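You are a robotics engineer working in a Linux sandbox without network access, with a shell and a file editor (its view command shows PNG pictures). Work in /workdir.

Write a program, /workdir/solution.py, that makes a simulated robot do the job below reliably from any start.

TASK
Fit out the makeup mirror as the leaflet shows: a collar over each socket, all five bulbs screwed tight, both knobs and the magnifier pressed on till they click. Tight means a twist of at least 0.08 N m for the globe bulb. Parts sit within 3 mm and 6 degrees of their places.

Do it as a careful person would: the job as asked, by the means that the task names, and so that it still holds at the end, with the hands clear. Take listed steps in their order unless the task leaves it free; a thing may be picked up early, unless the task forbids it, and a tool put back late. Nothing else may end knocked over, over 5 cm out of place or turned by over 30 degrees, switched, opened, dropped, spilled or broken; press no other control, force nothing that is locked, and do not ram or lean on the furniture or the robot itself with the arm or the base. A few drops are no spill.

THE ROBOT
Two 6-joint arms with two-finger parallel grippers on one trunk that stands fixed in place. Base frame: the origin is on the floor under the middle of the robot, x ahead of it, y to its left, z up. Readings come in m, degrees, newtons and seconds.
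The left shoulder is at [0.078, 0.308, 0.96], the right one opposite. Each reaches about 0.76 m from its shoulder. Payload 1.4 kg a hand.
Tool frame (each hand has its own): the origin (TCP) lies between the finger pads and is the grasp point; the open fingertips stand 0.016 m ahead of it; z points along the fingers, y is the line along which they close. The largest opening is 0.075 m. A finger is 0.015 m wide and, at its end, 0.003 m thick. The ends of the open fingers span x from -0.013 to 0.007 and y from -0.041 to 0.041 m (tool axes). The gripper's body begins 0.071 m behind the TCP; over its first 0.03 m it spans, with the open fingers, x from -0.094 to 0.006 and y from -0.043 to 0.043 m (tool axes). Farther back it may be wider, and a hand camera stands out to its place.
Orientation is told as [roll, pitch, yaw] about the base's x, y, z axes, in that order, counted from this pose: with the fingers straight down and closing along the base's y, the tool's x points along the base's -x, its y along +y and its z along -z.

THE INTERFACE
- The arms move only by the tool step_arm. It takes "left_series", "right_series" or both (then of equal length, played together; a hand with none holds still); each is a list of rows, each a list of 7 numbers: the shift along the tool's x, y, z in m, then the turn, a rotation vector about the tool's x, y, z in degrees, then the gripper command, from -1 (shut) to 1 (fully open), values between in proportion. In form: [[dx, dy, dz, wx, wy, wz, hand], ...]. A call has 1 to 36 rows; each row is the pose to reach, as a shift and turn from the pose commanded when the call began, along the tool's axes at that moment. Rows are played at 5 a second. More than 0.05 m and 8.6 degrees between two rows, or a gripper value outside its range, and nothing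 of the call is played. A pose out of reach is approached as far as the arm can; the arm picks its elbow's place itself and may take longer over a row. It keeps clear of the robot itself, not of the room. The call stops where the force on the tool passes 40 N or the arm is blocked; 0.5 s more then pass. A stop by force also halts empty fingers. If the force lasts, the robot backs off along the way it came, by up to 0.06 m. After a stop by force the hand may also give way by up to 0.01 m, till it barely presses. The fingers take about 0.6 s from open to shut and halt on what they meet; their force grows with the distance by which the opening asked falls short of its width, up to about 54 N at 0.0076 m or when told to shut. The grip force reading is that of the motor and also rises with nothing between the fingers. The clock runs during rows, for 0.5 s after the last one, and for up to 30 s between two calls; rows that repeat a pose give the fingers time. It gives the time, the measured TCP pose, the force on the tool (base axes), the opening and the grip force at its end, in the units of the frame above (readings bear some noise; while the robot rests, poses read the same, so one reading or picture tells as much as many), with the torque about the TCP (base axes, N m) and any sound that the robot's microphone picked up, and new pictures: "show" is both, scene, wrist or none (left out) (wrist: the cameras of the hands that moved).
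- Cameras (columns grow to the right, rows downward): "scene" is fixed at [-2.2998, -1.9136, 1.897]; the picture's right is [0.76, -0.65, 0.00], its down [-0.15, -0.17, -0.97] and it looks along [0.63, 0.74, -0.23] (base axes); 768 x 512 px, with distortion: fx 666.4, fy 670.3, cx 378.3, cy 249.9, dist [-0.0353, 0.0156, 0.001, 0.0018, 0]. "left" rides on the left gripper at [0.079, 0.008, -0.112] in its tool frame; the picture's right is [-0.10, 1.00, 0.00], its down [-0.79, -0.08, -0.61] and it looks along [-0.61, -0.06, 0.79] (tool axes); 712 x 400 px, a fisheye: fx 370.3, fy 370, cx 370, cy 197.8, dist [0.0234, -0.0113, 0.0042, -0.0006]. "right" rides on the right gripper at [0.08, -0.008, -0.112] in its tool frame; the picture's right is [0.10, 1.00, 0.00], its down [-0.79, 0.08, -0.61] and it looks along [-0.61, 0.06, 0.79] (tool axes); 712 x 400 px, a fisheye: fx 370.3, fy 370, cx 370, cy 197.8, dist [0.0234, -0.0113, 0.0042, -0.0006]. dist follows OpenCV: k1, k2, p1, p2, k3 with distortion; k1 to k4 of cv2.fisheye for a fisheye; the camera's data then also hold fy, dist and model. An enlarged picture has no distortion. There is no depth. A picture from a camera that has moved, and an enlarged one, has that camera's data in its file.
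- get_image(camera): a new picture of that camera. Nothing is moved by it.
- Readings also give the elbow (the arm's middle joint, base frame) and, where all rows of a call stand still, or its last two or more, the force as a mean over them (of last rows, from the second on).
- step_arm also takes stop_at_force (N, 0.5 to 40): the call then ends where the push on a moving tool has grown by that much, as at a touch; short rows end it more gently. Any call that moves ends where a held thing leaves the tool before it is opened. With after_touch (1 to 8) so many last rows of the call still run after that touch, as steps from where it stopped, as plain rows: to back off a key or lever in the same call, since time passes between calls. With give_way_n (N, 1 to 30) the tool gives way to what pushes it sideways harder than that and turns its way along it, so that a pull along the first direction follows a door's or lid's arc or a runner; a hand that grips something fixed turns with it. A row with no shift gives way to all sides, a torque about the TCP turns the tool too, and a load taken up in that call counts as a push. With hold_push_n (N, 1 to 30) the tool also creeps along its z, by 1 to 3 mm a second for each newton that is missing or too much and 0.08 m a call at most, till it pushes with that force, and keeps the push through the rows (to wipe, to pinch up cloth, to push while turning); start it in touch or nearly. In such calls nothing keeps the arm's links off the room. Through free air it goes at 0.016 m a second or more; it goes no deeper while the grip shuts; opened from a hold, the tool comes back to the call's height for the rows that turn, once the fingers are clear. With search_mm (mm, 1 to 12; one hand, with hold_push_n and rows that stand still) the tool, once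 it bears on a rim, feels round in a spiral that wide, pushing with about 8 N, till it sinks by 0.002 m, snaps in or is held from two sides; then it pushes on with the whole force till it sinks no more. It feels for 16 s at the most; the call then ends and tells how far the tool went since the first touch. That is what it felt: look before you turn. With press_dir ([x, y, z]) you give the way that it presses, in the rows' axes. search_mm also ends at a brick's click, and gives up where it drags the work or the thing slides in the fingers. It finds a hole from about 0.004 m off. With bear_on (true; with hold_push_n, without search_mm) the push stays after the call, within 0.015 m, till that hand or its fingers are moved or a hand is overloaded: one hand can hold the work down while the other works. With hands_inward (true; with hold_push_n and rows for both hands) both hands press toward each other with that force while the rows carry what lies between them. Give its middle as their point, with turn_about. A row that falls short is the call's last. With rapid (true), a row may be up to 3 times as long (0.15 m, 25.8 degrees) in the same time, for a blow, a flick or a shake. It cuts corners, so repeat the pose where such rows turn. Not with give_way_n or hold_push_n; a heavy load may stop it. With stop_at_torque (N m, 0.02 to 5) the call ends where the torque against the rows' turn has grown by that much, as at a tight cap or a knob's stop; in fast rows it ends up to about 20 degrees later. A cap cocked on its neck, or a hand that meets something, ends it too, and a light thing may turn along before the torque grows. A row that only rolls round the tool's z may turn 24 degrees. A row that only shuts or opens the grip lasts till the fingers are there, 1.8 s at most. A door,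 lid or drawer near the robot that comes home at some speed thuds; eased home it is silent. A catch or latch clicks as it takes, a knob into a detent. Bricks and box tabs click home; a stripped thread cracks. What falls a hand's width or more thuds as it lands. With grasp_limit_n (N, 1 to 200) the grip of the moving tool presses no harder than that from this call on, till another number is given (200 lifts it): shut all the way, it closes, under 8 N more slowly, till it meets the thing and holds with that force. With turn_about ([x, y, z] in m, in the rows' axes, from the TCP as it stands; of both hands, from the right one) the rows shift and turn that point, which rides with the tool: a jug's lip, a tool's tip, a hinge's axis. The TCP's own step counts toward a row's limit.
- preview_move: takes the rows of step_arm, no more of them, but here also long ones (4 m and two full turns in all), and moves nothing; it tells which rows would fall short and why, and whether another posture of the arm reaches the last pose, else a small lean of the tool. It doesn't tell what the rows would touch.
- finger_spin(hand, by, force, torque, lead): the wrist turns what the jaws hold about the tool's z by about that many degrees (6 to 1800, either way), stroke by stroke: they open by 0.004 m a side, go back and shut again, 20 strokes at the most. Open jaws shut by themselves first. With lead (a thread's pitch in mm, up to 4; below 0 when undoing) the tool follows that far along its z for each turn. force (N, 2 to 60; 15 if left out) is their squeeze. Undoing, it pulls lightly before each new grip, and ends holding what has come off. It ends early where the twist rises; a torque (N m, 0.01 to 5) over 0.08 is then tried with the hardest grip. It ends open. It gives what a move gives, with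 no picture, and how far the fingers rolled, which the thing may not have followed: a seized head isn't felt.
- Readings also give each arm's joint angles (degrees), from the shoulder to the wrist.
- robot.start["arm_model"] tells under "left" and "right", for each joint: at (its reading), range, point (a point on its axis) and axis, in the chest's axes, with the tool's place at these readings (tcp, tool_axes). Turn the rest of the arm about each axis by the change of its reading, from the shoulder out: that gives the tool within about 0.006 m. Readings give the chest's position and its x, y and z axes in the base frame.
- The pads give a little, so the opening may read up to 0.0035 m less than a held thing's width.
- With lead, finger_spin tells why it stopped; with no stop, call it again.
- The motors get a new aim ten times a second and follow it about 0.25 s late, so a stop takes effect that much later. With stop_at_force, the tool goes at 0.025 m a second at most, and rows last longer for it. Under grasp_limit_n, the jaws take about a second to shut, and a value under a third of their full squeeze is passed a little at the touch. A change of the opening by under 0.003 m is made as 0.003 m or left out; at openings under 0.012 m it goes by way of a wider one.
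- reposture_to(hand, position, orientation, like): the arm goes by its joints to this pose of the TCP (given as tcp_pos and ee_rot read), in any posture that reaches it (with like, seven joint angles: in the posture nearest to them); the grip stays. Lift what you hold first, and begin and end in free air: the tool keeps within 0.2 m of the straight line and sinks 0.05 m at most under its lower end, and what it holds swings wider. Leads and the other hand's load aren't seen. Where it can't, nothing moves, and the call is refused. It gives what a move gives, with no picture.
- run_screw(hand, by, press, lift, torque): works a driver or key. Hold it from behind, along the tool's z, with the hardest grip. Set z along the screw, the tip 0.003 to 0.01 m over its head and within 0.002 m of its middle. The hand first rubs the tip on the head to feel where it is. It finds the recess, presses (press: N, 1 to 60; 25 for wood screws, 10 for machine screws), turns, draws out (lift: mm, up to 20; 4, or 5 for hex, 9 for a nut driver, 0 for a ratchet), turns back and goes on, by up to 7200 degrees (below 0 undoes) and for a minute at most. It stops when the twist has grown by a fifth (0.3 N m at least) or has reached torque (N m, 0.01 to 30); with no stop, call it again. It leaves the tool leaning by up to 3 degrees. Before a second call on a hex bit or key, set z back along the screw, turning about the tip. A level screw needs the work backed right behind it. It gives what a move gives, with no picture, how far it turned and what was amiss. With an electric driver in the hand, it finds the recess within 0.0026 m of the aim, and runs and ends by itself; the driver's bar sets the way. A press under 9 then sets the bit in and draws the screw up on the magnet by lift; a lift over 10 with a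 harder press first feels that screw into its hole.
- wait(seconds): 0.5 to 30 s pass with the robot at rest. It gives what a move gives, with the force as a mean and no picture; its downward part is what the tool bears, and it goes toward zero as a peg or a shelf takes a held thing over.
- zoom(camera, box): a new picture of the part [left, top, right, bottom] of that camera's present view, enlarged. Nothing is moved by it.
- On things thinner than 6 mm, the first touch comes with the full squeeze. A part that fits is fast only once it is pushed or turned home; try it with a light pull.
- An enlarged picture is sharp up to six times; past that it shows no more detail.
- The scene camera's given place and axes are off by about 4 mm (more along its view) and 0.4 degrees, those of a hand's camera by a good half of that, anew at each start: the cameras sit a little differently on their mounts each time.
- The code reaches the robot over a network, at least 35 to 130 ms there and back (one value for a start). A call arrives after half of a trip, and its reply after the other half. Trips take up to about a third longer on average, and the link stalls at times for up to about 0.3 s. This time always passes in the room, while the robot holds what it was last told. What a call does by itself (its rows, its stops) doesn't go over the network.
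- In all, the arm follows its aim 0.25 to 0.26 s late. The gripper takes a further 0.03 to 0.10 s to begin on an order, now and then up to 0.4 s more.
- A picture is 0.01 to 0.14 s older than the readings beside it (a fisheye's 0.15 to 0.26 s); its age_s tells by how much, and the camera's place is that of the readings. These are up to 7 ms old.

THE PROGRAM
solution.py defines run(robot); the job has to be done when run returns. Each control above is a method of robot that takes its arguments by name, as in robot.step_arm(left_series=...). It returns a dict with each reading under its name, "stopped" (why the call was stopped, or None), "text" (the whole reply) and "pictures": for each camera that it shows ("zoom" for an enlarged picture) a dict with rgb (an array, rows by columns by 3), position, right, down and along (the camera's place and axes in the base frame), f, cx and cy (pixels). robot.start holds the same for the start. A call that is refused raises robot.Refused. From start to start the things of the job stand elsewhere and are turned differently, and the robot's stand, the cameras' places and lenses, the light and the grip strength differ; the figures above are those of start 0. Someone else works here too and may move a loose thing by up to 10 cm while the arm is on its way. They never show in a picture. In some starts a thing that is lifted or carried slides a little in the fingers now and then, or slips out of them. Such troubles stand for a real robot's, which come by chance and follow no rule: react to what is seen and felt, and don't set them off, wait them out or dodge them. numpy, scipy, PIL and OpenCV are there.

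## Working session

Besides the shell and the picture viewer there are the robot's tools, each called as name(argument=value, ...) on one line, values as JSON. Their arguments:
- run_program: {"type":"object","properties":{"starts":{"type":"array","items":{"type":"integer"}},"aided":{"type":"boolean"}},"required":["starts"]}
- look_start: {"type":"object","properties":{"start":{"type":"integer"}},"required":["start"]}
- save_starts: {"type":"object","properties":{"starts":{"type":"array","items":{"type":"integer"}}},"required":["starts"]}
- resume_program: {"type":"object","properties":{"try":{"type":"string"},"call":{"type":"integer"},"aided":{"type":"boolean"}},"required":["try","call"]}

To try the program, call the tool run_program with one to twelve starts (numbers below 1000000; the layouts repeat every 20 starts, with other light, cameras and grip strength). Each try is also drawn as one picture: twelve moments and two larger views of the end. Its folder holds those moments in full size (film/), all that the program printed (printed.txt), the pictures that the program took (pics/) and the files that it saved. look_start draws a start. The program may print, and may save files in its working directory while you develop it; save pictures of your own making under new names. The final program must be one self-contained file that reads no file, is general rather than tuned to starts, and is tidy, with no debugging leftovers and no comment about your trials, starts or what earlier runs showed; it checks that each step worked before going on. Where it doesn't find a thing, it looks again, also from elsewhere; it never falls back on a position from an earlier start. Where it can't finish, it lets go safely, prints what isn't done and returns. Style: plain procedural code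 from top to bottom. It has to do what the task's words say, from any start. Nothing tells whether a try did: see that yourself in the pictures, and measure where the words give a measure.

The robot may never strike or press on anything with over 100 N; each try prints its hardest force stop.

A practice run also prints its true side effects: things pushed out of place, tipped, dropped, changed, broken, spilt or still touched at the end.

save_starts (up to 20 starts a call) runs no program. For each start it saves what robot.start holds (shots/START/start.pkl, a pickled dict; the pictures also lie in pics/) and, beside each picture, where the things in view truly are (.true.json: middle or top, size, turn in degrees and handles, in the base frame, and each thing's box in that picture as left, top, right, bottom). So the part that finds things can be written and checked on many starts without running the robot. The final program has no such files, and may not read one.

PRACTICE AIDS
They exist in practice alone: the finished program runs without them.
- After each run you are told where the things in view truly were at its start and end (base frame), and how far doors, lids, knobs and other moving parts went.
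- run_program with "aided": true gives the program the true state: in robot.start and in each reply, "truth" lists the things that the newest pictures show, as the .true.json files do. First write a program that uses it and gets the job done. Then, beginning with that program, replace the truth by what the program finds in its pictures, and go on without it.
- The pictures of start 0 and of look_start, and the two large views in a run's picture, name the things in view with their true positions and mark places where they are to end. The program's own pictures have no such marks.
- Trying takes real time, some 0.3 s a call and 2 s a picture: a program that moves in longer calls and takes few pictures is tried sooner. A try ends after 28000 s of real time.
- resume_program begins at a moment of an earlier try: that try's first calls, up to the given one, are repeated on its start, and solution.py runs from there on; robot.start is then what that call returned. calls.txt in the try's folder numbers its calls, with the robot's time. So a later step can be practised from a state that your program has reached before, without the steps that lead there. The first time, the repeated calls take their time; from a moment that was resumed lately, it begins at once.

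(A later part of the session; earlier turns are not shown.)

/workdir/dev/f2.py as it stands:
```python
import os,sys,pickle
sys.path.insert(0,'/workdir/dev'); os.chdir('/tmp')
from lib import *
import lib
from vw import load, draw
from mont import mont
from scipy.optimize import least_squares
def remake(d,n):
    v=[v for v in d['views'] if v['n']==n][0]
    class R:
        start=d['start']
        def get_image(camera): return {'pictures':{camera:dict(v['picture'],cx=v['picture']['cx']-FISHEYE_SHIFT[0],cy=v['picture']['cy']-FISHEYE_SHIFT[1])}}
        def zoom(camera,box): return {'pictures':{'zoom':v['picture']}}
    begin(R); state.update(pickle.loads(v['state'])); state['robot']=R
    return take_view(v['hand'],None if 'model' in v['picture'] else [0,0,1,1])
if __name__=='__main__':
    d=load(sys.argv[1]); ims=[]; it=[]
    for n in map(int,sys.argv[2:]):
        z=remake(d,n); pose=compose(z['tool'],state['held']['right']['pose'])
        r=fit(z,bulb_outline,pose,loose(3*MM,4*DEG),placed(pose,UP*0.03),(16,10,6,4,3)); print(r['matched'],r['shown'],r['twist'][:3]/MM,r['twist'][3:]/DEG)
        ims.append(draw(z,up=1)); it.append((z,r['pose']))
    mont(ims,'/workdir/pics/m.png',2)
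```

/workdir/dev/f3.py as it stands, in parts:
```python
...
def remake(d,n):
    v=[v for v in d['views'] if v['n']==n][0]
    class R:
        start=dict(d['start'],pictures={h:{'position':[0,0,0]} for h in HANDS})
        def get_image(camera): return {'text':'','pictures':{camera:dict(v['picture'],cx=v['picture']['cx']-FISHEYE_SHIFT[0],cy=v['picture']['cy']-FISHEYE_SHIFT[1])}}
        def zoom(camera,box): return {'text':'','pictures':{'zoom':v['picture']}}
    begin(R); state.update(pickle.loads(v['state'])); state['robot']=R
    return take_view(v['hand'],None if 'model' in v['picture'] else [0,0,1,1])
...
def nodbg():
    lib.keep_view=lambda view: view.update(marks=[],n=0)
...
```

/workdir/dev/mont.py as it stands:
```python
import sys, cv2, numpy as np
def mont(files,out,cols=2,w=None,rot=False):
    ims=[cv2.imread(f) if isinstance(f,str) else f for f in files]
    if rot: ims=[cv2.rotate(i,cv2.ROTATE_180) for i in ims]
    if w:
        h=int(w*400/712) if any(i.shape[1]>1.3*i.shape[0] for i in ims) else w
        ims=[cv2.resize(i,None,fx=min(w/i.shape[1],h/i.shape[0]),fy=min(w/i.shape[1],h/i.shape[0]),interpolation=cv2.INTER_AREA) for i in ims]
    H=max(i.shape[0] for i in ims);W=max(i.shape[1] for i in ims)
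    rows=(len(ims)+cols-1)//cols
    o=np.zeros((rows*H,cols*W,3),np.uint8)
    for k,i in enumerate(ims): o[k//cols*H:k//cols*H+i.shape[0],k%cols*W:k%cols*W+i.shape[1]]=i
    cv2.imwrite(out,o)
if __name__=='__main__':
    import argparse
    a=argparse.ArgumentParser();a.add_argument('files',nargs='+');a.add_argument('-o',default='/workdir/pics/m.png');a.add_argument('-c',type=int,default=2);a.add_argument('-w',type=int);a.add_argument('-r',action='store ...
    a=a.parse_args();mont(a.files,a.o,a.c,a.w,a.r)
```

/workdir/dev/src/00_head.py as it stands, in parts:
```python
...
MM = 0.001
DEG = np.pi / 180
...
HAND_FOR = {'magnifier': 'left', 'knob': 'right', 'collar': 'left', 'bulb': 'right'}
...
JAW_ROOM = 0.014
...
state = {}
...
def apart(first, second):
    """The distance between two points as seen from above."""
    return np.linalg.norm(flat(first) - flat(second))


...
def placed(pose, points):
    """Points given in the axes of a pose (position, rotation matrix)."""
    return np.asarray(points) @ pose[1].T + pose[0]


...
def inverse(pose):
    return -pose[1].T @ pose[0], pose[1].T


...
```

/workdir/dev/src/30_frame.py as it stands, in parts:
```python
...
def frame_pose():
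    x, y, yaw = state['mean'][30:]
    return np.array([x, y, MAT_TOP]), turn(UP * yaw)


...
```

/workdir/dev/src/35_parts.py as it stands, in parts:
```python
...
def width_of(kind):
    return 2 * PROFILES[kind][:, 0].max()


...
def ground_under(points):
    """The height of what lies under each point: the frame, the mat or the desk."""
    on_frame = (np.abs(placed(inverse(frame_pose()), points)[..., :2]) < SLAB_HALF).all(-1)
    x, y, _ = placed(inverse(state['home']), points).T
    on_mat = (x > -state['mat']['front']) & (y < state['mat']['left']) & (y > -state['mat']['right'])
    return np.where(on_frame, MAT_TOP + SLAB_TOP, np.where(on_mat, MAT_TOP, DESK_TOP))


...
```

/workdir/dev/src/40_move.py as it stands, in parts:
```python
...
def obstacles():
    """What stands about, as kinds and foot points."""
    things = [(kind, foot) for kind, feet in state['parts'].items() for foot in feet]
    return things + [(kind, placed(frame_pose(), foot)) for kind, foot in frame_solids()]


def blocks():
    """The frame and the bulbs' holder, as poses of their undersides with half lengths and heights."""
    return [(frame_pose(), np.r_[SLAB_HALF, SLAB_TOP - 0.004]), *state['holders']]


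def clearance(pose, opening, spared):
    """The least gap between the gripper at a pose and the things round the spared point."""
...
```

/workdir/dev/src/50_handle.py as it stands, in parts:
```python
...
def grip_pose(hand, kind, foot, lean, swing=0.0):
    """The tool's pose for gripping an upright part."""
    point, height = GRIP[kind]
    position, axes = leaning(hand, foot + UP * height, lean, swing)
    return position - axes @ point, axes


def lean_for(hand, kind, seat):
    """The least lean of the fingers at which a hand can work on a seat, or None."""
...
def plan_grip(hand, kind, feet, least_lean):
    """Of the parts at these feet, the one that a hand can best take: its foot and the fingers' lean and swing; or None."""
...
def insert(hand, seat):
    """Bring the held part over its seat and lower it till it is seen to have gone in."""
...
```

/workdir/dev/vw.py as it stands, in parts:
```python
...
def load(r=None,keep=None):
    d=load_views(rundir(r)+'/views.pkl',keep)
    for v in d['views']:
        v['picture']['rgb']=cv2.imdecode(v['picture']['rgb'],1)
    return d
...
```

run_program(starts=[312,313,314,315,316,317,318,319,320,321,322,323])

```text
start 312: the program ran to its end; ended at 1998 s after 1080 calls; force stops 0; side effects: none; picture: runs/032_start312/film.png
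truly, at the start (base frame, m): makeup mirror frame middle [0.647, -0.029, 0.769], turned -91.0 degrees; bulb collar middle [0.485, 0.154, 0.755], turned -91.0 degrees; bulb collar middle [0.487, 0.224, 0.755], turned -91.0 degrees; bulb collar middle [0.557, 0.223, 0.755], turned -91.0 degrees; bulb collar middle [0.488, 0.294, 0.755], turned -91.0 degrees; bulb collar middle [0.555, 0.153, 0.755], turned -91.0 degrees; globe bulb middle [0.481, -0.212, 0.784], turned -91.0 degrees; globe bulb middle [0.479, -0.276, 0.784], turned -91.0 degrees; globe bulb middle [0.478, -0.339, 0.784], turned -91.0 degrees; globe bulb middle [0.544, -0.245, 0.784], turned -91.0 degrees; globe bulb middle [0.543, -0.309, 0.784], turned -91.0 degrees; dimmer knob middle [0.474, -0.41, 0.757], turned -91.0 degrees; dimmer knob middle [0.534, -0.412, 0.757], turned -91.0 degrees; round magnifier middle [0.563, 0.303, 0.757], turned -91.0 degrees; bulb holder middle [0.511, -0.276, 0.758], turned -91.0 degrees
truly, at the end (base frame, m): makeup mirror frame middle [0.653, -0.024, 0.769], turned -90.0 degrees; bulb collar middle [0.77, -0.024, 0.781], turned -102.0 degrees; bulb collar middle [0.703, -0.123, 0.781], turned -122.0 degrees; bulb collar middle [0.592, 0.073, 0.781], turned -112.0 degrees; bulb collar middle [0.702, 0.074, 0.781], turned -114.0 degrees; bulb collar middle [0.593, -0.123, 0.781], turned -123.0 degrees; globe bulb middle [0.703, 0.074, 0.806], turned -61.0 degrees; globe bulb middle [0.77, -0.024, 0.806], turned -64.0 degrees; globe bulb middle [0.703, -0.122, 0.806], turned -61.0 degrees; globe bulb middle [0.593, -0.123, 0.806], turned -72.0 degrees; globe bulb middle [0.593, 0.073, 0.806], turned -45.0 degrees; dimmer knob middle [0.533, 0.015, 0.783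], turned -36.0 degrees; dimmer knob middle [0.533, -0.065, 0.783], turned -45.0 degrees; round magnifier middle [0.601, -0.055, 0.784], turned -128.0 degrees; bulb holder middle [0.504, -0.278, 0.758], turned -91.0 degrees
All parts are fitted.

start 313: the program ran to its end; ended at 1980 s after 1074 calls; force stops 0; side effects: none; picture: runs/032_start313/film.png
truly, at the start (base frame, m): makeup mirror frame middle [0.64, -0.01, 0.769], turned -90.0 degrees; bulb collar middle [0.475, 0.17, 0.755], turned -90.0 degrees; bulb collar middle [0.475, 0.24, 0.755], turned -90.0 degrees; bulb collar middle [0.545, 0.24, 0.755], turned -90.0 degrees; bulb collar middle [0.475, 0.31, 0.755], turned -90.0 degrees; bulb collar middle [0.545, 0.17, 0.755], turned -90.0 degrees; globe bulb middle [0.478, -0.196, 0.784], turned -90.0 degrees; globe bulb middle [0.478, -0.26, 0.784], turned -90.0 degrees; globe bulb middle [0.478, -0.324, 0.784], turned -90.0 degrees; globe bulb middle [0.542, -0.228, 0.784], turned -90.0 degrees; globe bulb middle [0.542, -0.292, 0.784], turned -90.0 degrees; dimmer knob middle [0.475, -0.395, 0.757], turned -90.0 degrees; dimmer knob middle [0.535, -0.395, 0.757], turned -90.0 degrees; round magnifier middle [0.55, 0.32, 0.757], turned -90.0 degrees; bulb holder middle [0.51, -0.26, 0.758], turned -90.0 degrees
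truly, at the end (base frame, m): makeup mirror frame middle [0.642, -0.014, 0.769], turned -93.0 degrees; bulb collar middle [0.758, -0.021, 0.781], turned -109.0 degrees; bulb collar middle [0.685, -0.115, 0.781], turned -127.0 degrees; bulb collar middle [0.588, 0.087, 0.781], turned -118.0 degrees; bulb collar middle [0.697, 0.08, 0.781], turned -122.0 degrees; bulb collar middle [0.576, -0.108, 0.781], turned -129.0 degrees; globe bulb middle [0.698, 0.08, 0.806], turned -66.0 degrees; globe bulb middle [0.759, -0.022, 0.806], turned -70.0 degrees; globe bulb middle [0.686, -0.115, 0.806], turned -64.0 degrees; globe bulb middle [0.576, -0.109, 0.806], turned -76.0 degrees; globe bulb middle [0.588, 0.087, 0.806], turned -46.0 degrees; dimmer knob middle [0.525, 0.033, 0.783], turned -6.0 degrees; dimmer knob middle [0.52, -0.047, 0.783], turned -50.0 degrees; round magnifier middle [0.588, -0.041, 0.784], turned -134.0 degrees; bulb holder middle [0.498, -0.262, 0.758], turned -90.0 degrees; red t-shirt middle [0.703, 0.564, 0.784], its own corners (two of the hem, then the upper outer ends) [[0.71, 0.47, 0.743], [0.684, 0.574, 0.742], [0.831, 0.483, 0.752], [0.643, 0.495, 0.741]], the middle of its top edge [0.734, 0.674, 0.745], 12% lying open
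Trying again: the knob is not where it was seen.
All parts are fitted.

start 314: the program ran to its end; ended at 2069 s after 1082 calls; force stops 0; side effects: none; picture: runs/032_start314/film.png
truly, at the start (base frame, m): makeup mirror frame middle [0.64, -0.01, 0.769], turned -90.0 degrees; bulb collar middle [0.475, 0.17, 0.755], turned -90.0 degrees; bulb collar middle [0.475, 0.24, 0.755], turned -90.0 degrees; bulb collar middle [0.545, 0.24, 0.755], turned -90.0 degrees; bulb collar middle [0.475, 0.31, 0.755], turned -90.0 degrees; bulb collar middle [0.545, 0.17, 0.755], turned -90.0 degrees; globe bulb middle [0.478, -0.196, 0.784], turned -90.0 degrees; globe bulb middle [0.478, -0.26, 0.784], turned -90.0 degrees; globe bulb middle [0.478, -0.324, 0.784], turned -90.0 degrees; globe bulb middle [0.542, -0.228, 0.784], turned -90.0 degrees; globe bulb middle [0.542, -0.292, 0.784], turned -90.0 degrees; dimmer knob middle [0.475, -0.395, 0.757], turned -90.0 degrees; dimmer knob middle [0.535, -0.395, 0.757], turned -90.0 degrees; round magnifier middle [0.55, 0.32, 0.757], turned -90.0 degrees; bulb holder middle [0.51, -0.26, 0.758], turned -90.0 degrees
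truly, at the end (base frame, m): makeup mirror frame middle [0.639, -0.012, 0.769], turned -92.0 degrees; bulb collar middle [0.756, -0.016, 0.781], turned -106.0 degrees; bulb collar middle [0.686, -0.113, 0.781], turned -126.0 degrees; bulb collar middle [0.582, 0.088, 0.781], turned -118.0 degrees; bulb collar middle [0.692, 0.084, 0.781], turned -120.0 degrees; bulb collar middle [0.576, -0.108, 0.781], turned -129.0 degrees; globe bulb middle [0.693, 0.084, 0.806], turned -64.0 degrees; globe bulb middle [0.756, -0.016, 0.806], turned -68.0 degrees; globe bulb middle [0.686, -0.112, 0.806], turned -64.0 degrees; globe bulb middle [0.576, -0.108, 0.806], turned -75.0 degrees; globe bulb middle [0.583, 0.088, 0.806], turned -46.0 degrees; dimmer knob middle [0.521, 0.032, 0.783], turned -33.0 degrees; dimmer knob middle [0.518, -0.048, 0.783], turned -47.0 degrees; round magnifier middle [0.586, -0.041, 0.784], turned -134.0 degrees; bulb holder middle [0.5, -0.262, 0.758], turned -90.0 degrees; red t-shirt middle [0.703, 0.564, 0.784], its own corners (two of the hem, then the upper outer ends) [[0.71, 0.47, 0.743], [0.684, 0.574, 0.742], [0.831, 0.483, 0.752], [0.643, 0.495, 0.741]], the middle of its top edge [0.734, 0.674, 0.745], 12% lying open
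Trying again: the knob is not where it was seen.
All parts are fitted.

start 315: the program ran to its end; ended at 2021 s after 1119 calls; force stops 0; side effects: none; picture: runs/032_start315/film.png
truly, at the start (base frame, m): makeup mirror frame middle [0.64, -0.01, 0.769], turned -90.0 degrees; bulb collar middle [0.475, 0.17, 0.755], turned -90.0 degrees; bulb collar middle [0.475, 0.24, 0.755], turned -90.0 degrees; bulb collar middle [0.545, 0.24, 0.755], turned -90.0 degrees; bulb collar middle [0.475, 0.31, 0.755], turned -90.0 degrees; bulb collar middle [0.545, 0.17, 0.755], turned -90.0 degrees; globe bulb middle [0.478, -0.196, 0.784], turned -90.0 degrees; globe bulb middle [0.478, -0.26, 0.784], turned -90.0 degrees; globe bulb middle [0.478, -0.324, 0.784], turned -90.0 degrees; globe bulb middle [0.542, -0.228, 0.784], turned -90.0 degrees; globe bulb middle [0.542, -0.292, 0.784], turned -90.0 degrees; dimmer knob middle [0.475, -0.395, 0.757], turned -90.0 degrees; dimmer knob middle [0.535, -0.395, 0.757], turned -90.0 degrees; round magnifier middle [0.55, 0.32, 0.757], turned -90.0 degrees; bulb holder middle [0.51, -0.26, 0.758], turned -90.0 degrees; blue felt board middle [0.615, -0.01, 0.744], turned -90.0 degrees
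truly, at the end (base frame, m): makeup mirror frame middle [0.643, -0.019, 0.769], turned -95.0 degrees; bulb collar middle [0.759, -0.03, 0.781], turned -111.0 degrees; bulb collar middle [0.683, -0.121, 0.781], turned -130.0 degrees; bulb collar middle [0.592, 0.084, 0.781], turned -115.0 degrees; bulb collar middle [0.701, 0.074, 0.781], turned -126.0 degrees; bulb collar middle [0.574, -0.111, 0.781], turned -131.0 degrees; globe bulb middle [0.701, 0.074, 0.806], turned -68.0 degrees; globe bulb middle [0.759, -0.029, 0.806], turned -70.0 degrees; globe bulb middle [0.683, -0.121, 0.806], turned -65.0 degrees; globe bulb middle [0.574, -0.111, 0.806], turned -77.0 degrees; globe bulb middle [0.592, 0.085, 0.806], turned -48.0 degrees; dimmer knob middle [0.527, 0.032, 0.783], turned -42.0 degrees; dimmer knob middle [0.519, -0.047, 0.783], turned -51.0 degrees; round magnifier middle [0.588, -0.044, 0.784], turned -136.0 degrees; bulb holder middle [0.501, -0.262, 0.758], turned -89.0 degrees
All parts are fitted.

start 316: the program ran to its end; ended at 1969 s after 1103 calls; force stops 0; side effects: none; picture: runs/032_start316/film.png
truly, at the start (base frame, m): makeup mirror frame middle [0.64, -0.01, 0.769], turned -90.0 degrees; bulb collar middle [0.475, 0.17, 0.755], turned -90.0 degrees; bulb collar middle [0.475, 0.24, 0.755], turned -90.0 degrees; bulb collar middle [0.545, 0.24, 0.755], turned -90.0 degrees; bulb collar middle [0.475, 0.31, 0.755], turned -90.0 degrees; bulb collar middle [0.545, 0.17, 0.755], turned -90.0 degrees; globe bulb middle [0.478, -0.196, 0.784], turned -90.0 degrees; globe bulb middle [0.478, -0.26, 0.784], turned -90.0 degrees; globe bulb middle [0.478, -0.324, 0.784], turned -90.0 degrees; globe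 bulb middle [0.542, -0.228, 0.784], turned -90.0 degrees; globe bulb middle [0.542, -0.292, 0.784], turned -90.0 degrees; dimmer knob middle [0.475, -0.395, 0.757], turned -90.0 degrees; dimmer knob middle [0.535, -0.395, 0.757], turned -90.0 degrees; round magnifier middle [0.55, 0.32, 0.757], turned -90.0 degrees; bulb holder middle [0.51, -0.26, 0.758], turned -90.0 degrees
truly, at the end (base frame, m): makeup mirror frame middle [0.641, -0.014, 0.769], turned -93.0 degrees; bulb collar middle [0.758, -0.02, 0.781], turned -107.0 degrees; bulb collar middle [0.686, -0.115, 0.781], turned -126.0 degrees; bulb collar middle [0.587, 0.087, 0.781], turned -118.0 degrees; bulb collar middle [0.696, 0.081, 0.781], turned -120.0 degrees; bulb collar middle [0.577, -0.108, 0.781], turned -128.0 degrees; globe bulb middle [0.697, 0.081, 0.806], turned -65.0 degrees; globe bulb middle [0.758, -0.02, 0.806], turned -69.0 degrees; globe bulb middle [0.686, -0.114, 0.806], turned -63.0 degrees; globe bulb middle [0.576, -0.109, 0.806], turned -76.0 degrees; globe bulb middle [0.587, 0.087, 0.806], turned -49.0 degrees; dimmer knob middle [0.524, 0.032, 0.783], turned -40.0 degrees; dimmer knob middle [0.52, -0.048, 0.783], turned -49.0 degrees; round magnifier middle [0.588, -0.041, 0.784], turned -133.0 degrees; bulb holder middle [0.501, -0.262, 0.758], turned -90.0 degrees
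All parts are fitted.

start 317: the program ran to its end; ended at 2096 s after 1159 calls; force stops 0; side effects: none; picture: runs/032_start317/film.png
truly, at the start (base frame, m): makeup mirror frame middle [0.64, -0.01, 0.769], turned -90.0 degrees; bulb collar middle [0.475, 0.17, 0.755], turned -90.0 degrees; bulb collar middle [0.475, 0.24, 0.755], turned -90.0 degrees; bulb collar middle [0.545, 0.24, 0.755], turned -90.0 degrees; bulb collar middle [0.475, 0.31, 0.755], turned -90.0 degrees; bulb collar middle [0.545, 0.17, 0.755], turned -90.0 degrees; globe bulb middle [0.478, -0.196, 0.784], turned -90.0 degrees; globe bulb middle [0.478, -0.26, 0.784], turned -90.0 degrees; globe bulb middle [0.478, -0.324, 0.784], turned -90.0 degrees; globe bulb middle [0.542, -0.228, 0.784], turned -90.0 degrees; globe bulb middle [0.542, -0.292, 0.784], turned -90.0 degrees; dimmer knob middle [0.475, -0.395, 0.757], turned -90.0 degrees; dimmer knob middle [0.535, -0.395, 0.757], turned -90.0 degrees; round magnifier middle [0.55, 0.32, 0.757], turned -90.0 degrees; bulb holder middle [0.51, -0.26, 0.758], turned -90.0 degrees
truly, at the end (base frame, m): makeup mirror frame middle [0.645, -0.014, 0.769], turned -92.0 degrees; bulb collar middle [0.761, -0.018, 0.781], turned -109.0 degrees; bulb collar middle [0.69, -0.114, 0.781], turned -122.0 degrees; bulb collar middle [0.588, 0.087, 0.781], turned -117.0 degrees; bulb collar middle [0.698, 0.082, 0.781], turned -120.0 degrees; bulb collar middle [0.58, -0.109, 0.781], turned -128.0 degrees; globe bulb middle [0.698, 0.082, 0.806], turned -63.0 degrees; globe bulb middle [0.762, -0.018, 0.806], turned -69.0 degrees; globe bulb middle [0.691, -0.114, 0.806], turned -65.0 degrees; globe bulb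 middle [0.581, -0.109, 0.806], turned -75.0 degrees; globe bulb middle [0.588, 0.086, 0.806], turned -49.0 degrees; dimmer knob middle [0.526, 0.031, 0.783], turned -40.0 degrees; dimmer knob middle [0.523, -0.049, 0.783], turned -48.0 degrees; round magnifier middle [0.591, -0.042, 0.784], turned -132.0 degrees; bulb holder middle [0.502, -0.261, 0.758], turned -91.0 degrees
All parts are fitted.

start 318: the program ran to its end; ended at 1954 s after 1074 calls; force stops 0; side effects: none; picture: runs/032_start318/film.png
truly, at the start (base frame, m): makeup mirror frame middle [0.64, -0.01, 0.769], turned -90.0 degrees; bulb collar middle [0.475, 0.17, 0.755], turned -90.0 degrees; bulb collar middle [0.475, 0.24, 0.755], turned -90.0 degrees; bulb collar middle [0.545, 0.24, 0.755], turned -90.0 degrees; bulb collar middle [0.475, 0.31, 0.755], turned -90.0 degrees; bulb collar middle [0.545, 0.17, 0.755], turned -90.0 degrees; globe bulb middle [0.478, -0.196, 0.784], turned -90.0 degrees; globe bulb middle [0.478, -0.26, 0.784], turned -90.0 degrees; globe bulb middle [0.478, -0.324, 0.784], turned -90.0 degrees; globe bulb middle [0.542, -0.228, 0.784], turned -90.0 degrees; globe bulb middle [0.542, -0.292, 0.784], turned -90.0 degrees; dimmer knob middle [0.475, -0.395, 0.757], turned -90.0 degrees; dimmer knob middle [0.535, -0.395, 0.757], turned -90.0 degrees; round magnifier middle [0.55, 0.32, 0.757], turned -90.0 degrees
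truly, at the end (base frame, m): makeup mirror frame middle [0.646, -0.013, 0.769], turned -92.0 degrees; bulb collar middle [0.763, -0.018, 0.781], turned -106.0 degrees; bulb collar middle [0.692, -0.113, 0.781], turned -120.0 degrees; bulb collar middle [0.59, 0.087, 0.781], turned -116.0 degrees; bulb collar middle [0.699, 0.083, 0.781], turned -104.0 degrees; bulb collar middle [0.582, -0.109, 0.781], turned -127.0 degrees; globe bulb middle [0.7, 0.083, 0.806], turned -65.0 degrees; globe bulb middle [0.763, -0.018, 0.806], turned -72.0 degrees; globe bulb middle [0.692, -0.113, 0.806], turned -65.0 degrees; globe bulb middle [0.583, -0.109, 0.806], turned -75.0 degrees; globe bulb middle [0.59, 0.087, 0.806], turned -48.0 degrees; dimmer knob middle [0.528, 0.031, 0.783], turned -39.0 degrees; dimmer knob middle [0.525, -0.049, 0.783], turned -47.0 degrees; round magnifier middle [0.593, -0.041, 0.784], turned -131.0 degrees; bulb holder middle [0.502, -0.262, 0.758], turned -90.0 degrees
Trying again: the collar is not where it was seen.
All parts are fitted.

start 319: the program ran to its end; ended at 2004 s after 1058 calls; force stops 0; side effects: none; picture: runs/032_start319/film.png
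truly, at the start (base frame, m): makeup mirror frame middle [0.64, -0.01, 0.769], turned -90.0 degrees; bulb collar middle [0.475, 0.17, 0.755], turned -90.0 degrees; bulb collar middle [0.475, 0.24, 0.755], turned -90.0 degrees; bulb collar middle [0.545, 0.24, 0.755], turned -90.0 degrees; bulb collar middle [0.475, 0.31, 0.755], turned -90.0 degrees; bulb collar middle [0.545, 0.17, 0.755], turned -90.0 degrees; globe bulb middle [0.478, -0.196, 0.784], turned -90.0 degrees; globe bulb middle [0.478, -0.26, 0.784], turned -90.0 degrees; globe bulb middle [0.478, -0.324, 0.784], turned -90.0 degrees; globe bulb middle [0.542, -0.228, 0.784], turned -90.0 degrees; globe bulb middle [0.542, -0.292, 0.784], turned -90.0 degrees; dimmer knob middle [0.475, -0.395, 0.757], turned -90.0 degrees; dimmer knob middle [0.535, -0.395, 0.757], turned -90.0 degrees; round magnifier middle [0.55, 0.32, 0.757], turned -90.0 degrees; bulb holder middle [0.51, -0.26, 0.758], turned -90.0 degrees
truly, at the end (base frame, m): makeup mirror frame middle [0.645, -0.012, 0.769], turned -92.0 degrees; bulb collar middle [0.761, -0.015, 0.781], turned -107.0 degrees; bulb collar middle [0.692, -0.112, 0.781], turned -127.0 degrees; bulb collar middle [0.587, 0.088, 0.781], turned -118.0 degrees; bulb collar middle [0.697, 0.085, 0.781], turned -120.0 degrees; bulb collar middle [0.582, -0.107, 0.781], turned -128.0 degrees; globe bulb middle [0.698, 0.085, 0.806], turned -65.0 degrees; globe bulb middle [0.762, -0.015, 0.806], turned -69.0 degrees; globe bulb middle [0.692, -0.111, 0.806], turned -65.0 degrees; globe bulb middle [0.582, -0.108, 0.806], turned -76.0 degrees; globe bulb middle [0.588, 0.088, 0.806], turned -48.0 degrees; dimmer knob middle [0.526, 0.032, 0.783], turned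 -40.0 degrees; dimmer knob middle [0.523, -0.048, 0.783], turned -49.0 degrees; round magnifier middle [0.592, -0.04, 0.784], turned -132.0 degrees; bulb holder middle [0.501, -0.262, 0.758], turned -90.0 degrees
All parts are fitted.

start 320: the program ran to its end; ended at 1999 s after 1094 calls; force stops 0; side effects: none; picture: runs/032_start320/film.png
truly, at the start (base frame, m): makeup mirror frame middle [0.64, -0.01, 0.769], turned -90.0 degrees; bulb collar middle [0.475, 0.17, 0.755], turned -90.0 degrees; bulb collar middle [0.475, 0.24, 0.755], turned -90.0 degrees; bulb collar middle [0.545, 0.24, 0.755], turned -90.0 degrees; bulb collar middle [0.475, 0.31, 0.755], turned -90.0 degrees; bulb collar middle [0.545, 0.17, 0.755], turned -90.0 degrees; globe bulb middle [0.478, -0.196, 0.784], turned -90.0 degrees; globe bulb middle [0.478, -0.26, 0.784], turned -90.0 degrees; globe bulb middle [0.478, -0.324, 0.784], turned -90.0 degrees; globe bulb middle [0.542, -0.228, 0.784], turned -90.0 degrees; globe bulb middle [0.542, -0.292, 0.784], turned -90.0 degrees; dimmer knob middle [0.475, -0.395, 0.757], turned -90.0 degrees; dimmer knob middle [0.535, -0.395, 0.757], turned -90.0 degrees; round magnifier middle [0.55, 0.32, 0.757], turned -90.0 degrees; bulb holder middle [0.51, -0.26, 0.758], turned -90.0 degrees
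truly, at the end (base frame, m): makeup mirror frame middle [0.645, -0.012, 0.769], turned -91.0 degrees; bulb collar middle [0.762, -0.015, 0.781], turned -106.0 degrees; bulb collar middle [0.692, -0.111, 0.781], turned -126.0 degrees; bulb collar middle [0.588, 0.087, 0.781], turned -117.0 degrees; bulb collar middle [0.697, 0.084, 0.781], turned -118.0 degrees; bulb collar middle [0.582, -0.108, 0.781], turned -127.0 degrees; globe bulb middle [0.698, 0.084, 0.806], turned -64.0 degrees; globe bulb middle [0.762, -0.015, 0.806], turned -67.0 degrees; globe bulb middle [0.693, -0.111, 0.806], turned -65.0 degrees; globe bulb middle [0.583, -0.109, 0.806], turned -77.0 degrees; globe bulb middle [0.588, 0.087, 0.806], turned -48.0 degrees; dimmer knob middle [0.526, 0.031, 0.783], turned -39.0 degrees; dimmer knob middle [0.524, -0.049, 0.783], turned -49.0 degrees; round magnifier middle [0.592, -0.041, 0.784], turned -132.0 degrees; bulb holder middle [0.503, -0.261, 0.758], turned -91.0 degrees
All parts are fitted.

start 321: the program ran to its end; ended at 1911 s after 1051 calls; force stops 0; side effects: none; picture: runs/032_start321/film.png
truly, at the start (base frame, m): makeup mirror frame middle [0.64, -0.01, 0.769], turned -90.0 degrees; bulb collar middle [0.475, 0.17, 0.755], turned -90.0 degrees; bulb collar middle [0.475, 0.24, 0.755], turned -90.0 degrees; bulb collar middle [0.545, 0.24, 0.755], turned -90.0 degrees; bulb collar middle [0.475, 0.31, 0.755], turned -90.0 degrees; bulb collar middle [0.545, 0.17, 0.755], turned -90.0 degrees; globe bulb middle [0.478, -0.196, 0.784], turned -90.0 degrees; globe bulb middle [0.478, -0.26, 0.784], turned -90.0 degrees; globe bulb middle [0.478, -0.324, 0.784], turned -90.0 degrees; globe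 bulb middle [0.542, -0.228, 0.784], turned -90.0 degrees; globe bulb middle [0.542, -0.292, 0.784], turned -90.0 degrees; dimmer knob middle [0.475, -0.395, 0.757], turned -90.0 degrees; dimmer knob middle [0.535, -0.395, 0.757], turned -90.0 degrees; round magnifier middle [0.55, 0.32, 0.757], turned -90.0 degrees; bulb holder middle [0.51, -0.26, 0.758], turned -90.0 degrees
truly, at the end (base frame, m): makeup mirror frame middle [0.645, -0.015, 0.769], turned -92.0 degrees; bulb collar middle [0.762, -0.02, 0.781], turned -105.0 degrees; bulb collar middle [0.691, -0.116, 0.781], turned -125.0 degrees; bulb collar middle [0.589, 0.085, 0.781], turned -116.0 degrees; bulb collar middle [0.698, 0.081, 0.781], turned -118.0 degrees; bulb collar middle [0.582, -0.111, 0.781], turned -126.0 degrees; globe bulb middle [0.699, 0.081, 0.806], turned -65.0 degrees; globe bulb middle [0.762, -0.02, 0.806], turned -68.0 degrees; globe bulb middle [0.692, -0.115, 0.806], turned -64.0 degrees; globe bulb middle [0.582, -0.111, 0.806], turned -75.0 degrees; globe bulb middle [0.589, 0.085, 0.806], turned -47.0 degrees; dimmer knob middle [0.527, 0.029, 0.783], turned -40.0 degrees; dimmer knob middle [0.524, -0.051, 0.783], turned -49.0 degrees; round magnifier middle [0.592, -0.043, 0.784], turned -131.0 degrees; bulb holder middle [0.503, -0.261, 0.758], turned -90.0 degrees
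All parts are fitted.

start 322: the program ran to its end; ended at 1989 s after 1056 calls; force stops 0; side effects: none; picture: runs/032_start322/film.png
truly, at the start (base frame, m): makeup mirror frame middle [0.639, -0.025, 0.769], turned -90.0 degrees; bulb collar middle [0.474, 0.155, 0.755], turned -90.0 degrees; bulb collar middle [0.474, 0.225, 0.755], turned -90.0 degrees; bulb collar middle [0.544, 0.225, 0.755], turned -90.0 degrees; bulb collar middle [0.475, 0.295, 0.755], turned -90.0 degrees; bulb collar middle [0.544, 0.155, 0.755], turned -90.0 degrees; globe bulb middle [0.476, -0.211, 0.784], turned -90.0 degrees; globe bulb middle [0.476, -0.275, 0.784], turned -90.0 degrees; globe bulb middle [0.476, -0.339, 0.784], turned -90.0 degrees; globe bulb middle [0.54, -0.243, 0.784], turned -90.0 degrees; globe bulb middle [0.54, -0.307, 0.784], turned -90.0 degrees; dimmer knob middle [0.473, -0.41, 0.757], turned -90.0 degrees; dimmer knob middle [0.533, -0.41, 0.757], turned -90.0 degrees; round magnifier middle [0.55, 0.305, 0.757], turned -90.0 degrees; bulb holder middle [0.508, -0.275, 0.758], turned -90.0 degrees
truly, at the end (base frame, m): makeup mirror frame middle [0.639, -0.025, 0.769], turned -90.0 degrees; bulb collar middle [0.756, -0.025, 0.781], turned -103.0 degrees; bulb collar middle [0.689, -0.124, 0.781], turned -123.0 degrees; bulb collar middle [0.579, 0.073, 0.781], turned -115.0 degrees; bulb collar middle [0.689, 0.073, 0.781], turned -116.0 degrees; bulb collar middle [0.579, -0.123, 0.781], turned -125.0 degrees; globe bulb middle [0.69, 0.073, 0.806], turned -60.0 degrees; globe bulb middle [0.756, -0.025, 0.806], turned -64.0 degrees; globe bulb middle [0.689, -0.123, 0.806], turned -60.0 degrees; globe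 bulb middle [0.58, 0.073, 0.806], turned -51.0 degrees; globe bulb middle [0.579, -0.123, 0.806], turned -61.0 degrees; dimmer knob middle [0.52, 0.015, 0.783], turned -38.0 degrees; dimmer knob middle [0.519, -0.065, 0.783], turned -46.0 degrees; round magnifier middle [0.587, -0.055, 0.784], turned -130.0 degrees; bulb holder middle [0.498, -0.276, 0.758], turned -90.0 degrees
All parts are fitted.

start 323: the program ran to its end; ended at 1949 s after 1090 calls; force stops 0; side effects: none; picture: runs/032_start323/film.png
truly, at the start (base frame, m): makeup mirror frame middle [0.64, -0.01, 0.769], turned -90.0 degrees; bulb collar middle [0.475, 0.17, 0.755], turned -90.0 degrees; bulb collar middle [0.475, 0.24, 0.755], turned -90.0 degrees; bulb collar middle [0.545, 0.24, 0.755], turned -90.0 degrees; bulb collar middle [0.475, 0.31, 0.755], turned -90.0 degrees; bulb collar middle [0.545, 0.17, 0.755], turned -90.0 degrees; globe bulb middle [0.478, -0.196, 0.784], turned -90.0 degrees; globe bulb middle [0.478, -0.26, 0.784], turned -90.0 degrees; globe bulb middle [0.478, -0.324, 0.784], turned -90.0 degrees; globe bulb middle [0.542, -0.228, 0.784], turned -90.0 degrees; globe bulb middle [0.542, -0.292, 0.784], turned -90.0 degrees; dimmer knob middle [0.475, -0.395, 0.757], turned -90.0 degrees; dimmer knob middle [0.535, -0.395, 0.757], turned -90.0 degrees; round magnifier middle [0.55, 0.32, 0.757], turned -90.0 degrees; bulb holder middle [0.51, -0.26, 0.758], turned -90.0 degrees
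truly, at the end (base frame, m): makeup mirror frame middle [0.642, -0.013, 0.769], turned -93.0 degrees; bulb collar middle [0.759, -0.02, 0.781], turned -104.0 degrees; bulb collar middle [0.686, -0.113, 0.781], turned -128.0 degrees; bulb collar middle [0.587, 0.088, 0.781], turned -119.0 degrees; bulb collar middle [0.697, 0.082, 0.781], turned -121.0 degrees; bulb collar middle [0.576, -0.107, 0.781], turned -129.0 degrees; globe bulb middle [0.698, 0.082, 0.806], turned -65.0 degrees; globe bulb middle [0.759, -0.02, 0.806], turned -71.0 degrees; globe bulb middle [0.686, -0.114, 0.806], turned -69.0 degrees; globe bulb middle [0.576, -0.107, 0.806], turned -77.0 degrees; globe bulb middle [0.588, 0.088, 0.806], turned -52.0 degrees; dimmer knob middle [0.525, 0.034, 0.783], turned -42.0 degrees; dimmer knob middle [0.52, -0.046, 0.783], turned -50.0 degrees; round magnifier middle [0.588, -0.04, 0.784], turned -134.0 degrees; bulb holder middle [0.504, -0.261, 0.758], turned -90.0 degrees
Trying again: the collar is not where it was seen.
All parts are fitted.
```

View /workdir/runs/032_start315/film.png

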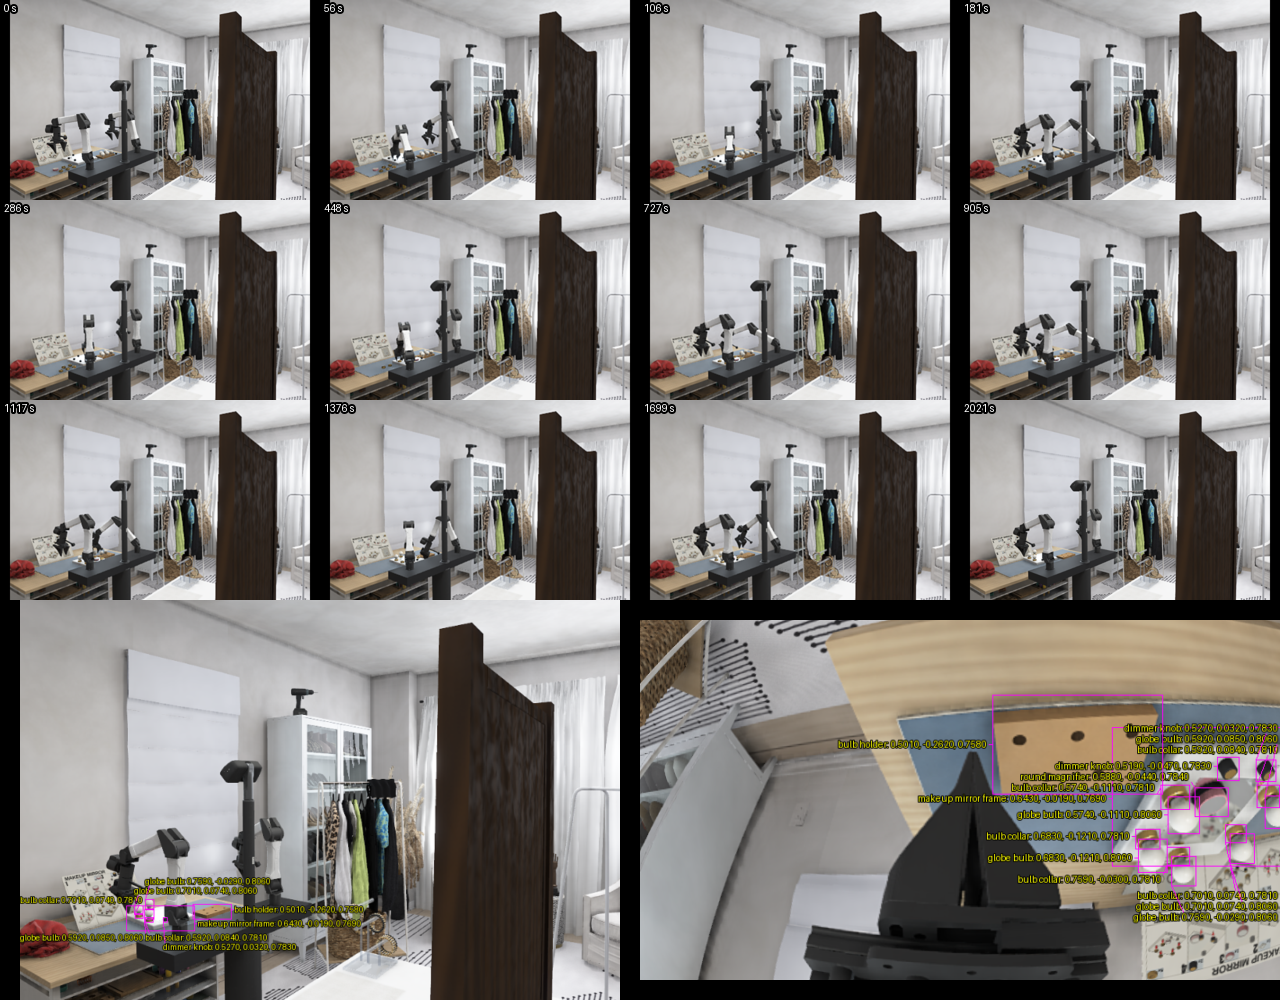

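```bash
cd /workdir; cp solution.py dev/sol_032_clean.py; ls runs/032_start315 | head; du -sh runs; df -h /workdir | tail -1
```

```text
calls.txt
film
film.png
pics
printed.txt
solution.py
15G	runs
/dev/vda        252G   17G   65G  21% /
```

```bash
cd /workdir; cat dev/moved.py | head -30; for r in 027 029; do for d in runs/${r}_*; do grep -H -E "MISHAP|LOST" $d/dbg.txt | cut -c1-230; done; done | head -40
```

```text
import sys,pickle,glob,numpy as np
sys.path.insert(0,'/workdir/dev')
for run in sys.argv[1:]:
    f=open(f'/workdir/runs/{run}/views.pkl','rb'); pickle.load(f); first=None; prev=None; told=[]
    while True:
        try: v=pickle.load(f)
        except Exception: break
        s=pickle.loads(v['state']); r=s['readings']
        T=[(t['name'],np.array(t['centre'])) for t in r.get('truth',[]) if t['name'] in('bulb collar','dimmer knob','round magnifier')]
        if first is None: first=[]
        if r['t']<45: first+=T
        else:
            for n,c in T:
                if c[2]<0.76 and min(np.linalg.norm(c-c0) for n0,c0 in first+told if n0==n)>0.012:
                    told.append((n,c)); print(run,'t',r['t'],'view',v['n'],v['hand'],n,c,'L',r['left_tcp_pos'],'R',r['right_tcp_pos'],'| prev view t',prev)
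        prev=r['t']
runs/027_start202/dbg.txt: 421.2 MISHAP the collar is not where it was seen
runs/027_start202/dbg.txt: 426.8 LOST collar [0.4644 0.3010 0.7478] [[0.536, 0.231, 0.747], [0.536, 0.16, 0.748], [0.504, 0.364, 0.748]] []
runs/027_start218/dbg.txt: 247.1 MISHAP the knob is not where it was seen
runs/027_start218/dbg.txt: 254.8 LOST knob [0.5368 -0.3981 0.7485] [[0.623, -0.425, 0.748]] []
runs/027_start220/dbg.txt: 400.7 MISHAP the collar is not where it was seen
runs/027_start220/dbg.txt: 406.3 LOST collar [0.4804 0.3100 0.7476] [[0.551, 0.239, 0.747], [0.55, 0.169, 0.747], [0.564, 0.347, 0.748]] []
runs/027_start221/dbg.txt:1596.5 MISHAP the bulb is not where it was seen
runs/027_start221/dbg.txt:1602.2 LOST bulb [0.4667 -0.0599 0.7803] [] []
runs/029_start304/dbg.txt:1126.8 MISHAP the bulb is not seen between the fingers
runs/029_start304/dbg.txt:1133.8 LOST bulb [0.4821 -0.3468 0.7553] [[0.549, -0.253, 0.754], [0.479, -0.349, 0.755], [0.545, -0.32, 0.754]] []
runs/029_start304/dbg.txt:1142.8 MISHAP the bulb is not seen between the fingers
runs/029_start304/dbg.txt:1150.7 LOST bulb [0.4789 -0.3488 0.7555] [[0.549, -0.253, 0.754], [0.479, -0.349, 0.756], [0.546, -0.32, 0.754]] []
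runs/029_start310/dbg.txt: 360.4 MISHAP the collar is not where it was seen
runs/029_start310/dbg.txt: 366.4 LOST collar [0.4662 0.1664 0.7475] [[0.467, 0.137, 0.748], [0.467, 0.237, 0.747], [0.537, 0.166, 0.748], [0.538, 0.237, 0.747], [0.468, 0.308, 0.747]] []
```

```bash
cd /workdir; head -5 runs/032_start313/calls.txt | cut -c1-250; ls runs/032_start313/pics | wc -l; ls runs/032_start313/pics | head -8; cat dev/m_drop.py
```

```text
1 3.6 s step_arm
2 3.7 s get_image
3 3.8 s zoom
4 3.9 s get_image
5 7.3 s step_arm
536
000_left.json
000_left.png
000_right.json
000_right.png
000_scene.json
000_scene.png
002_left.json
002_left.png
import inspect
_call = call
DROP = {'done': set(), 'plan': {}, 'rng': None}
def call(control, **arguments):
    if control == 'step_arm' and state.get('to do'):
        step = state['to do'][0]
        hand = next((h for h in HANDS if state['held'][h]), None)
        if hand and step not in DROP['done'] and hand + '_series' in arguments:
            if DROP['rng'] is None:
                DROP['rng'] = np.random.default_rng(int(abs(state['robot'].start['right_tcp_pos'][0]) * 1e4 + abs(state['robot'].start['left_tcp_pos'][1]) * 1e7))
            rng = DROP['rng']
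            phase = DROP['plan'].setdefault(step, rng.choice(PHASES[step[0]]))
            names = [f.function for f in inspect.stack(0)]
            now = 'lift' if 'take' in names and 'lift' in names else 'carry' if 'insert' in names and 'travel' in names else 'hover' if 'insert' in names and 'steer' in names else None
            if now == phase:
                DROP['done'].add(step)
                rows = arguments[hand + '_series']
                k = int(rng.integers(2, max(3, len(rows) - 2)))
                wide = min(1.0, 2 * (width_of(step[0]) + 0.008) / FULL_OPENING - 1)
                new = rows[:k] + [r[:6] + [wide] for r in (rows[k:k + 2] + [rows[min(k + 1, len(rows) - 1)]] * 2)]
                arguments[hand + '_series'] = new
                reply = _call(control, **arguments)
                reply = dict(reply, stopped='the held thing left the tool', text=reply['text'] + '\nstopped: the held thing left the tool')
                note('DROPPED', step, phase, k, len(rows), tool_pose(hand)[0])
                return reply
    return _call(control, **arguments)
```

```bash
cd /workdir; cat dev/f3.py; cat dev/src/[0-8]*.py dev/src/90_dbg.py > dev/lib.py; grep -nE "====|view [0-9]+ " runs/029_start300/dbg.txt | grep -A1 "====" | head -45 | cut -c1-90
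```

```text
import os,sys,pickle,re,time
sys.path.insert(0,'/workdir/dev'); os.chdir('/tmp')
from lib import *
import lib
from vw import load, draw
from mont import mont
from f2 import remake as remake0
def remake(d,n):
    v=[v for v in d['views'] if v['n']==n][0]
    class R:
        start=dict(d['start'],pictures={h:{'position':[0,0,0]} for h in HANDS})
        def get_image(camera): return {'text':'','pictures':{camera:dict(v['picture'],cx=v['picture']['cx']-FISHEYE_SHIFT[0],cy=v['picture']['cy']-FISHEYE_SHIFT[1])}}
        def zoom(camera,box): return {'text':'','pictures':{'zoom':v['picture']}}
    begin(R); state.update(pickle.loads(v['state'])); state['robot']=R
    return take_view(v['hand'],None if 'model' in v['picture'] else [0,0,1,1])
lib.flush_views=lambda: None
def nodbg():
    lib.keep_view=lambda view: view.update(marks=[],n=0)
if __name__=='__main__':
    nodbg()
    rng=np.random.default_rng(0)
    for run in sys.argv[1:]:
        L=open(f'/workdir/runs/{run}/dbg.txt').read().split('\n')
        pairs=[]
        for i,l in enumerate(L):
            m=re.search(r'view (\d+) (\w+) zoom',l)
            if m and ' held ' in L[i+1] and ' held ' in L[i-1]: pairs.append((int(m[1]),m[2],L[i+1]))
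        d=load(run,[n+k for n,_,_ in pairs for k in (-1,0)])
        for n,hand,l in pairs:
            remake(d,n-1); prior=state['held'][hand]['pose']
            z=remake(d,n); held=state['held'][hand]; kind=held['kind']
            seat=held_height(hand)<MOUTH[kind] and np.abs(placed(inverse(frame_pose()),z['tool'][0])[:2]).max()<0.14 and held_height(hand)>0.02
            outline=seat_outline(kind) if seat else bulb_outline if kind=='bulb' else part_outline(kind)
            p1=compose(z['tool'],held['pose']); mid=placed(p1,UP*GRIP[kind][1])
            old=fit(z,outline,p1,loose(1.5*MM,3*DEG),mid,(10,6,4,3))
            out=[]
            for k in range(2):
                p0=compose(z['tool'],prior)
                if k: p0=twisted(p0,np.r_[z['tool'][1]@(rng.uniform(-6,6,3)*[1,0,1]*MM),z['tool'][1][:,1]*rng.uniform(-20,20)*DEG],mid)
                t=time.time(); r=fit_slid(z,outline,p0,placed(p0,UP*GRIP[kind][1])); tw=twist_between(old['pose'],r['pose'])
                out.append('%.2f n%2d %.1fs d%.1f a%.1f'%(r['share'],r['tries'],time.time()-t,np.linalg.norm(tw[:3])/MM,np.arccos(np.clip(old['pose'][1][:,2]@r['pose'][1][:,2],-1,1))/DEG))
            print(n,kind[:4],'S' if seat else ' ','old %.2f'%old['share'],' | '.join(out))
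86:  53.2 ====  magnifier ring
89:  61.6 view 18 left  call 34
--
238: 175.5 ====  knob left shaft
244: 187.3 view 45 right  call 107
--
330: 255.9 ====  knob right shaft
335: 264.8 view 60 right  call 148
--
464: 358.2 ====  collar top
467: 365.5 view 82 left  call 203
--
544: 421.8 ====  collar far right
549: 430.1 view 97 left  call 243
--
600: 462.3 ====  collar far left
605: 472.0 view 109 left  call 269
--
662: 505.6 ====  collar near right
667: 512.9 view 122 left  call 297
--
713: 541.1 ====  collar near left
718: 550.4 view 133 left  call 321
--
765: 577.2 ====  bulb top
771: 588.8 view 144 right  call 346
--
988: 881.0 ====  bulb far left
993: 888.6 view 169 right  call 494
--
1183:1163.7 ====  bulb far right
1188:1172.5 view 190 right  call 628
--
1390:1457.8 ====  bulb near left
1393:1465.8 view 212 left  call 769
--
1629:1784.6 ====  bulb near right
1634:1792.8 view 240 right  call 925
```

```bash
cd /workdir; cat > dev/t18.py <<'EOF'
# offline: which moved positions can plan_grip not handle?
import sys; sys.path.insert(0,'/workdir/dev')
from f3 import *
nodbg(); lib.note=lambda *a: None
run=sys.argv[1]
cases=[(18,'magnifier','ring'),(45,'knob','left shaft'),(60,'knob','right shaft'),(82,'collar','top'),(133,'collar','near left')]
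d=load(run,[c[0] for c in cases])
rng=np.random.default_rng(1)
for n,kind,seat in cases:
    remake(d,n)
    hand=HAND_FOR[kind]; lean0=lean_for(hand,kind,seat)
    foot=state['lost'][2]; res=[]
    print(kind,seat,'foot',foot,'frame',frame_pose()[0],'lean',lean0/DEG, 'others',len(state['parts'][kind]))
    while len(res)<60:
        a=rng.uniform(0,2*np.pi); spot=foot+rng.uniform(0.03,0.10)*np.array([np.cos(a),np.sin(a),0])
        gaps=[apart(spot,f)-width_of(k)/2 for k,f in obstacles()]+[(np.abs(placed(inverse(b),spot))-s)[:2].max() for b,s in blocks()]
        gap=min(gaps)-width_of(kind)/2
        if gap<0.004: continue
        spot[2]=ground_under(spot[None])[0]
        plan=plan_grip(hand,kind,[spot],lean0)
        if plan is None: res.append((spot,gap,None,None,None)); continue
        room=clearance(grip_pose(hand,kind,*plan),width_of(kind)+JAW_ROOM,spot)
        res.append((spot,gap,plan[1]/DEG,plan[2]/DEG,room/MM))
    print('  unreachable',sum(r[2] is None for r in res),'room<1',sum(r[2] is not None and r[4]<1 for r in res),'lean>=40',sum(r[2] is not None and r[2]>=39.9 for r in res),'swing>=40',sum(r[2] is not None and abs(r[3])>=39.9 for r in res),'off mat',sum(r[0][2]<0.745 for r in res))
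    for r in res:
        if r[2] is None or r[4]<1: print('    ',r[0],'gap %.0f'%(r[1]/MM),r[2:])
EOF
python3 dev/t18.py 029_start300 2>&1 | cut -c1-170 | head -60
```

```text
Traceback (most recent call last):
  File "/workdir/dev/t18.py", line 12, in <module>
    foot=state['lost'][2]; res=[]
         ~~~~~~~~~~~~~^^^
TypeError: 'NoneType' object is not subscriptable
```

```bash
cd /workdir; sed -i "s/    foot=state\['lost'\]\[2\]; res=\[\]/    res=[]; foot=state['lost'][2] if state['lost'] else min(state['parts'][kind],key=lambda f: apart(f,tool_pose(hand)[0])); forget_part(kind,foot)/" dev/t18.py; python3 dev/t18.py 029_start300 2>&1 | cut -c1-170 | head -60
```

```text
magnifier ring foot [0.5564 0.3198 0.7482] frame [ 0.6449 -0.011   0.748 ] lean 40.00000000000001 others 0
  unreachable 0 room<1 0 lean>=40 60 swing>=40 0 off mat 0
knob left shaft foot [ 0.4782 -0.3957  0.7485] frame [ 0.5671 -0.0213  0.748 ] lean 20.0 others 1
  unreachable 0 room<1 2 lean>=40 0 swing>=40 8 off mat 36
     [ 0.4654 -0.3669  0.748 ] gap 4 (np.float64(20.0), np.float64(59.99999999999999), np.float64(0.48681772405264123))
     [ 0.4946 -0.3685  0.748 ] gap 6 (np.float64(20.0), np.float64(-40.0), np.float64(0.6194733517843054))
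knob right shaft foot [ 0.5383 -0.396   0.7484] frame [ 0.5676 -0.0212  0.748 ] lean 20.0 others 0
  unreachable 0 room<1 0 lean>=40 0 swing>=40 2 off mat 12
Traceback (most recent call last):
  File "/workdir/dev/t18.py", line 13, in <module>
    print(kind,seat,'foot',foot,'frame',frame_pose()[0],'lean',lean0/DEG, 'others',len(state['parts'][kind]))
                                                               ~~~~~^~~~
TypeError: unsupported operand type(s) for /: 'NoneType' and 'float'
```

```bash
cd /workdir; grep -E "plan|view [0-9]+ " runs/029_start300/dbg.txt | grep -A1 "plan collar" | cut -c1-120 | head -15
```

```text
 387.3 plan collar left [0.4796 0.1689 0.7474] lean 37 swing 0 room 15.8
 398.1 view 87 left  call 221
--
 421.8 plan collar left [0.4799 0.2394 0.7475] lean 37 swing 0 room 16.8
 430.1 view 97 left  call 243
--
 462.3 plan collar left [0.4800 0.3097 0.7478] lean 30 swing 0 room 45.4
 472.0 view 109 left  call 269
--
 505.6 plan collar left [0.5501 0.1684 0.7475] lean 30 swing 0 room 17.9
 512.9 view 122 left  call 297
--
 541.1 plan collar left [0.5505 0.2389 0.7474] lean 30 swing 0 room 90.0
 550.4 view 133 left  call 321
```

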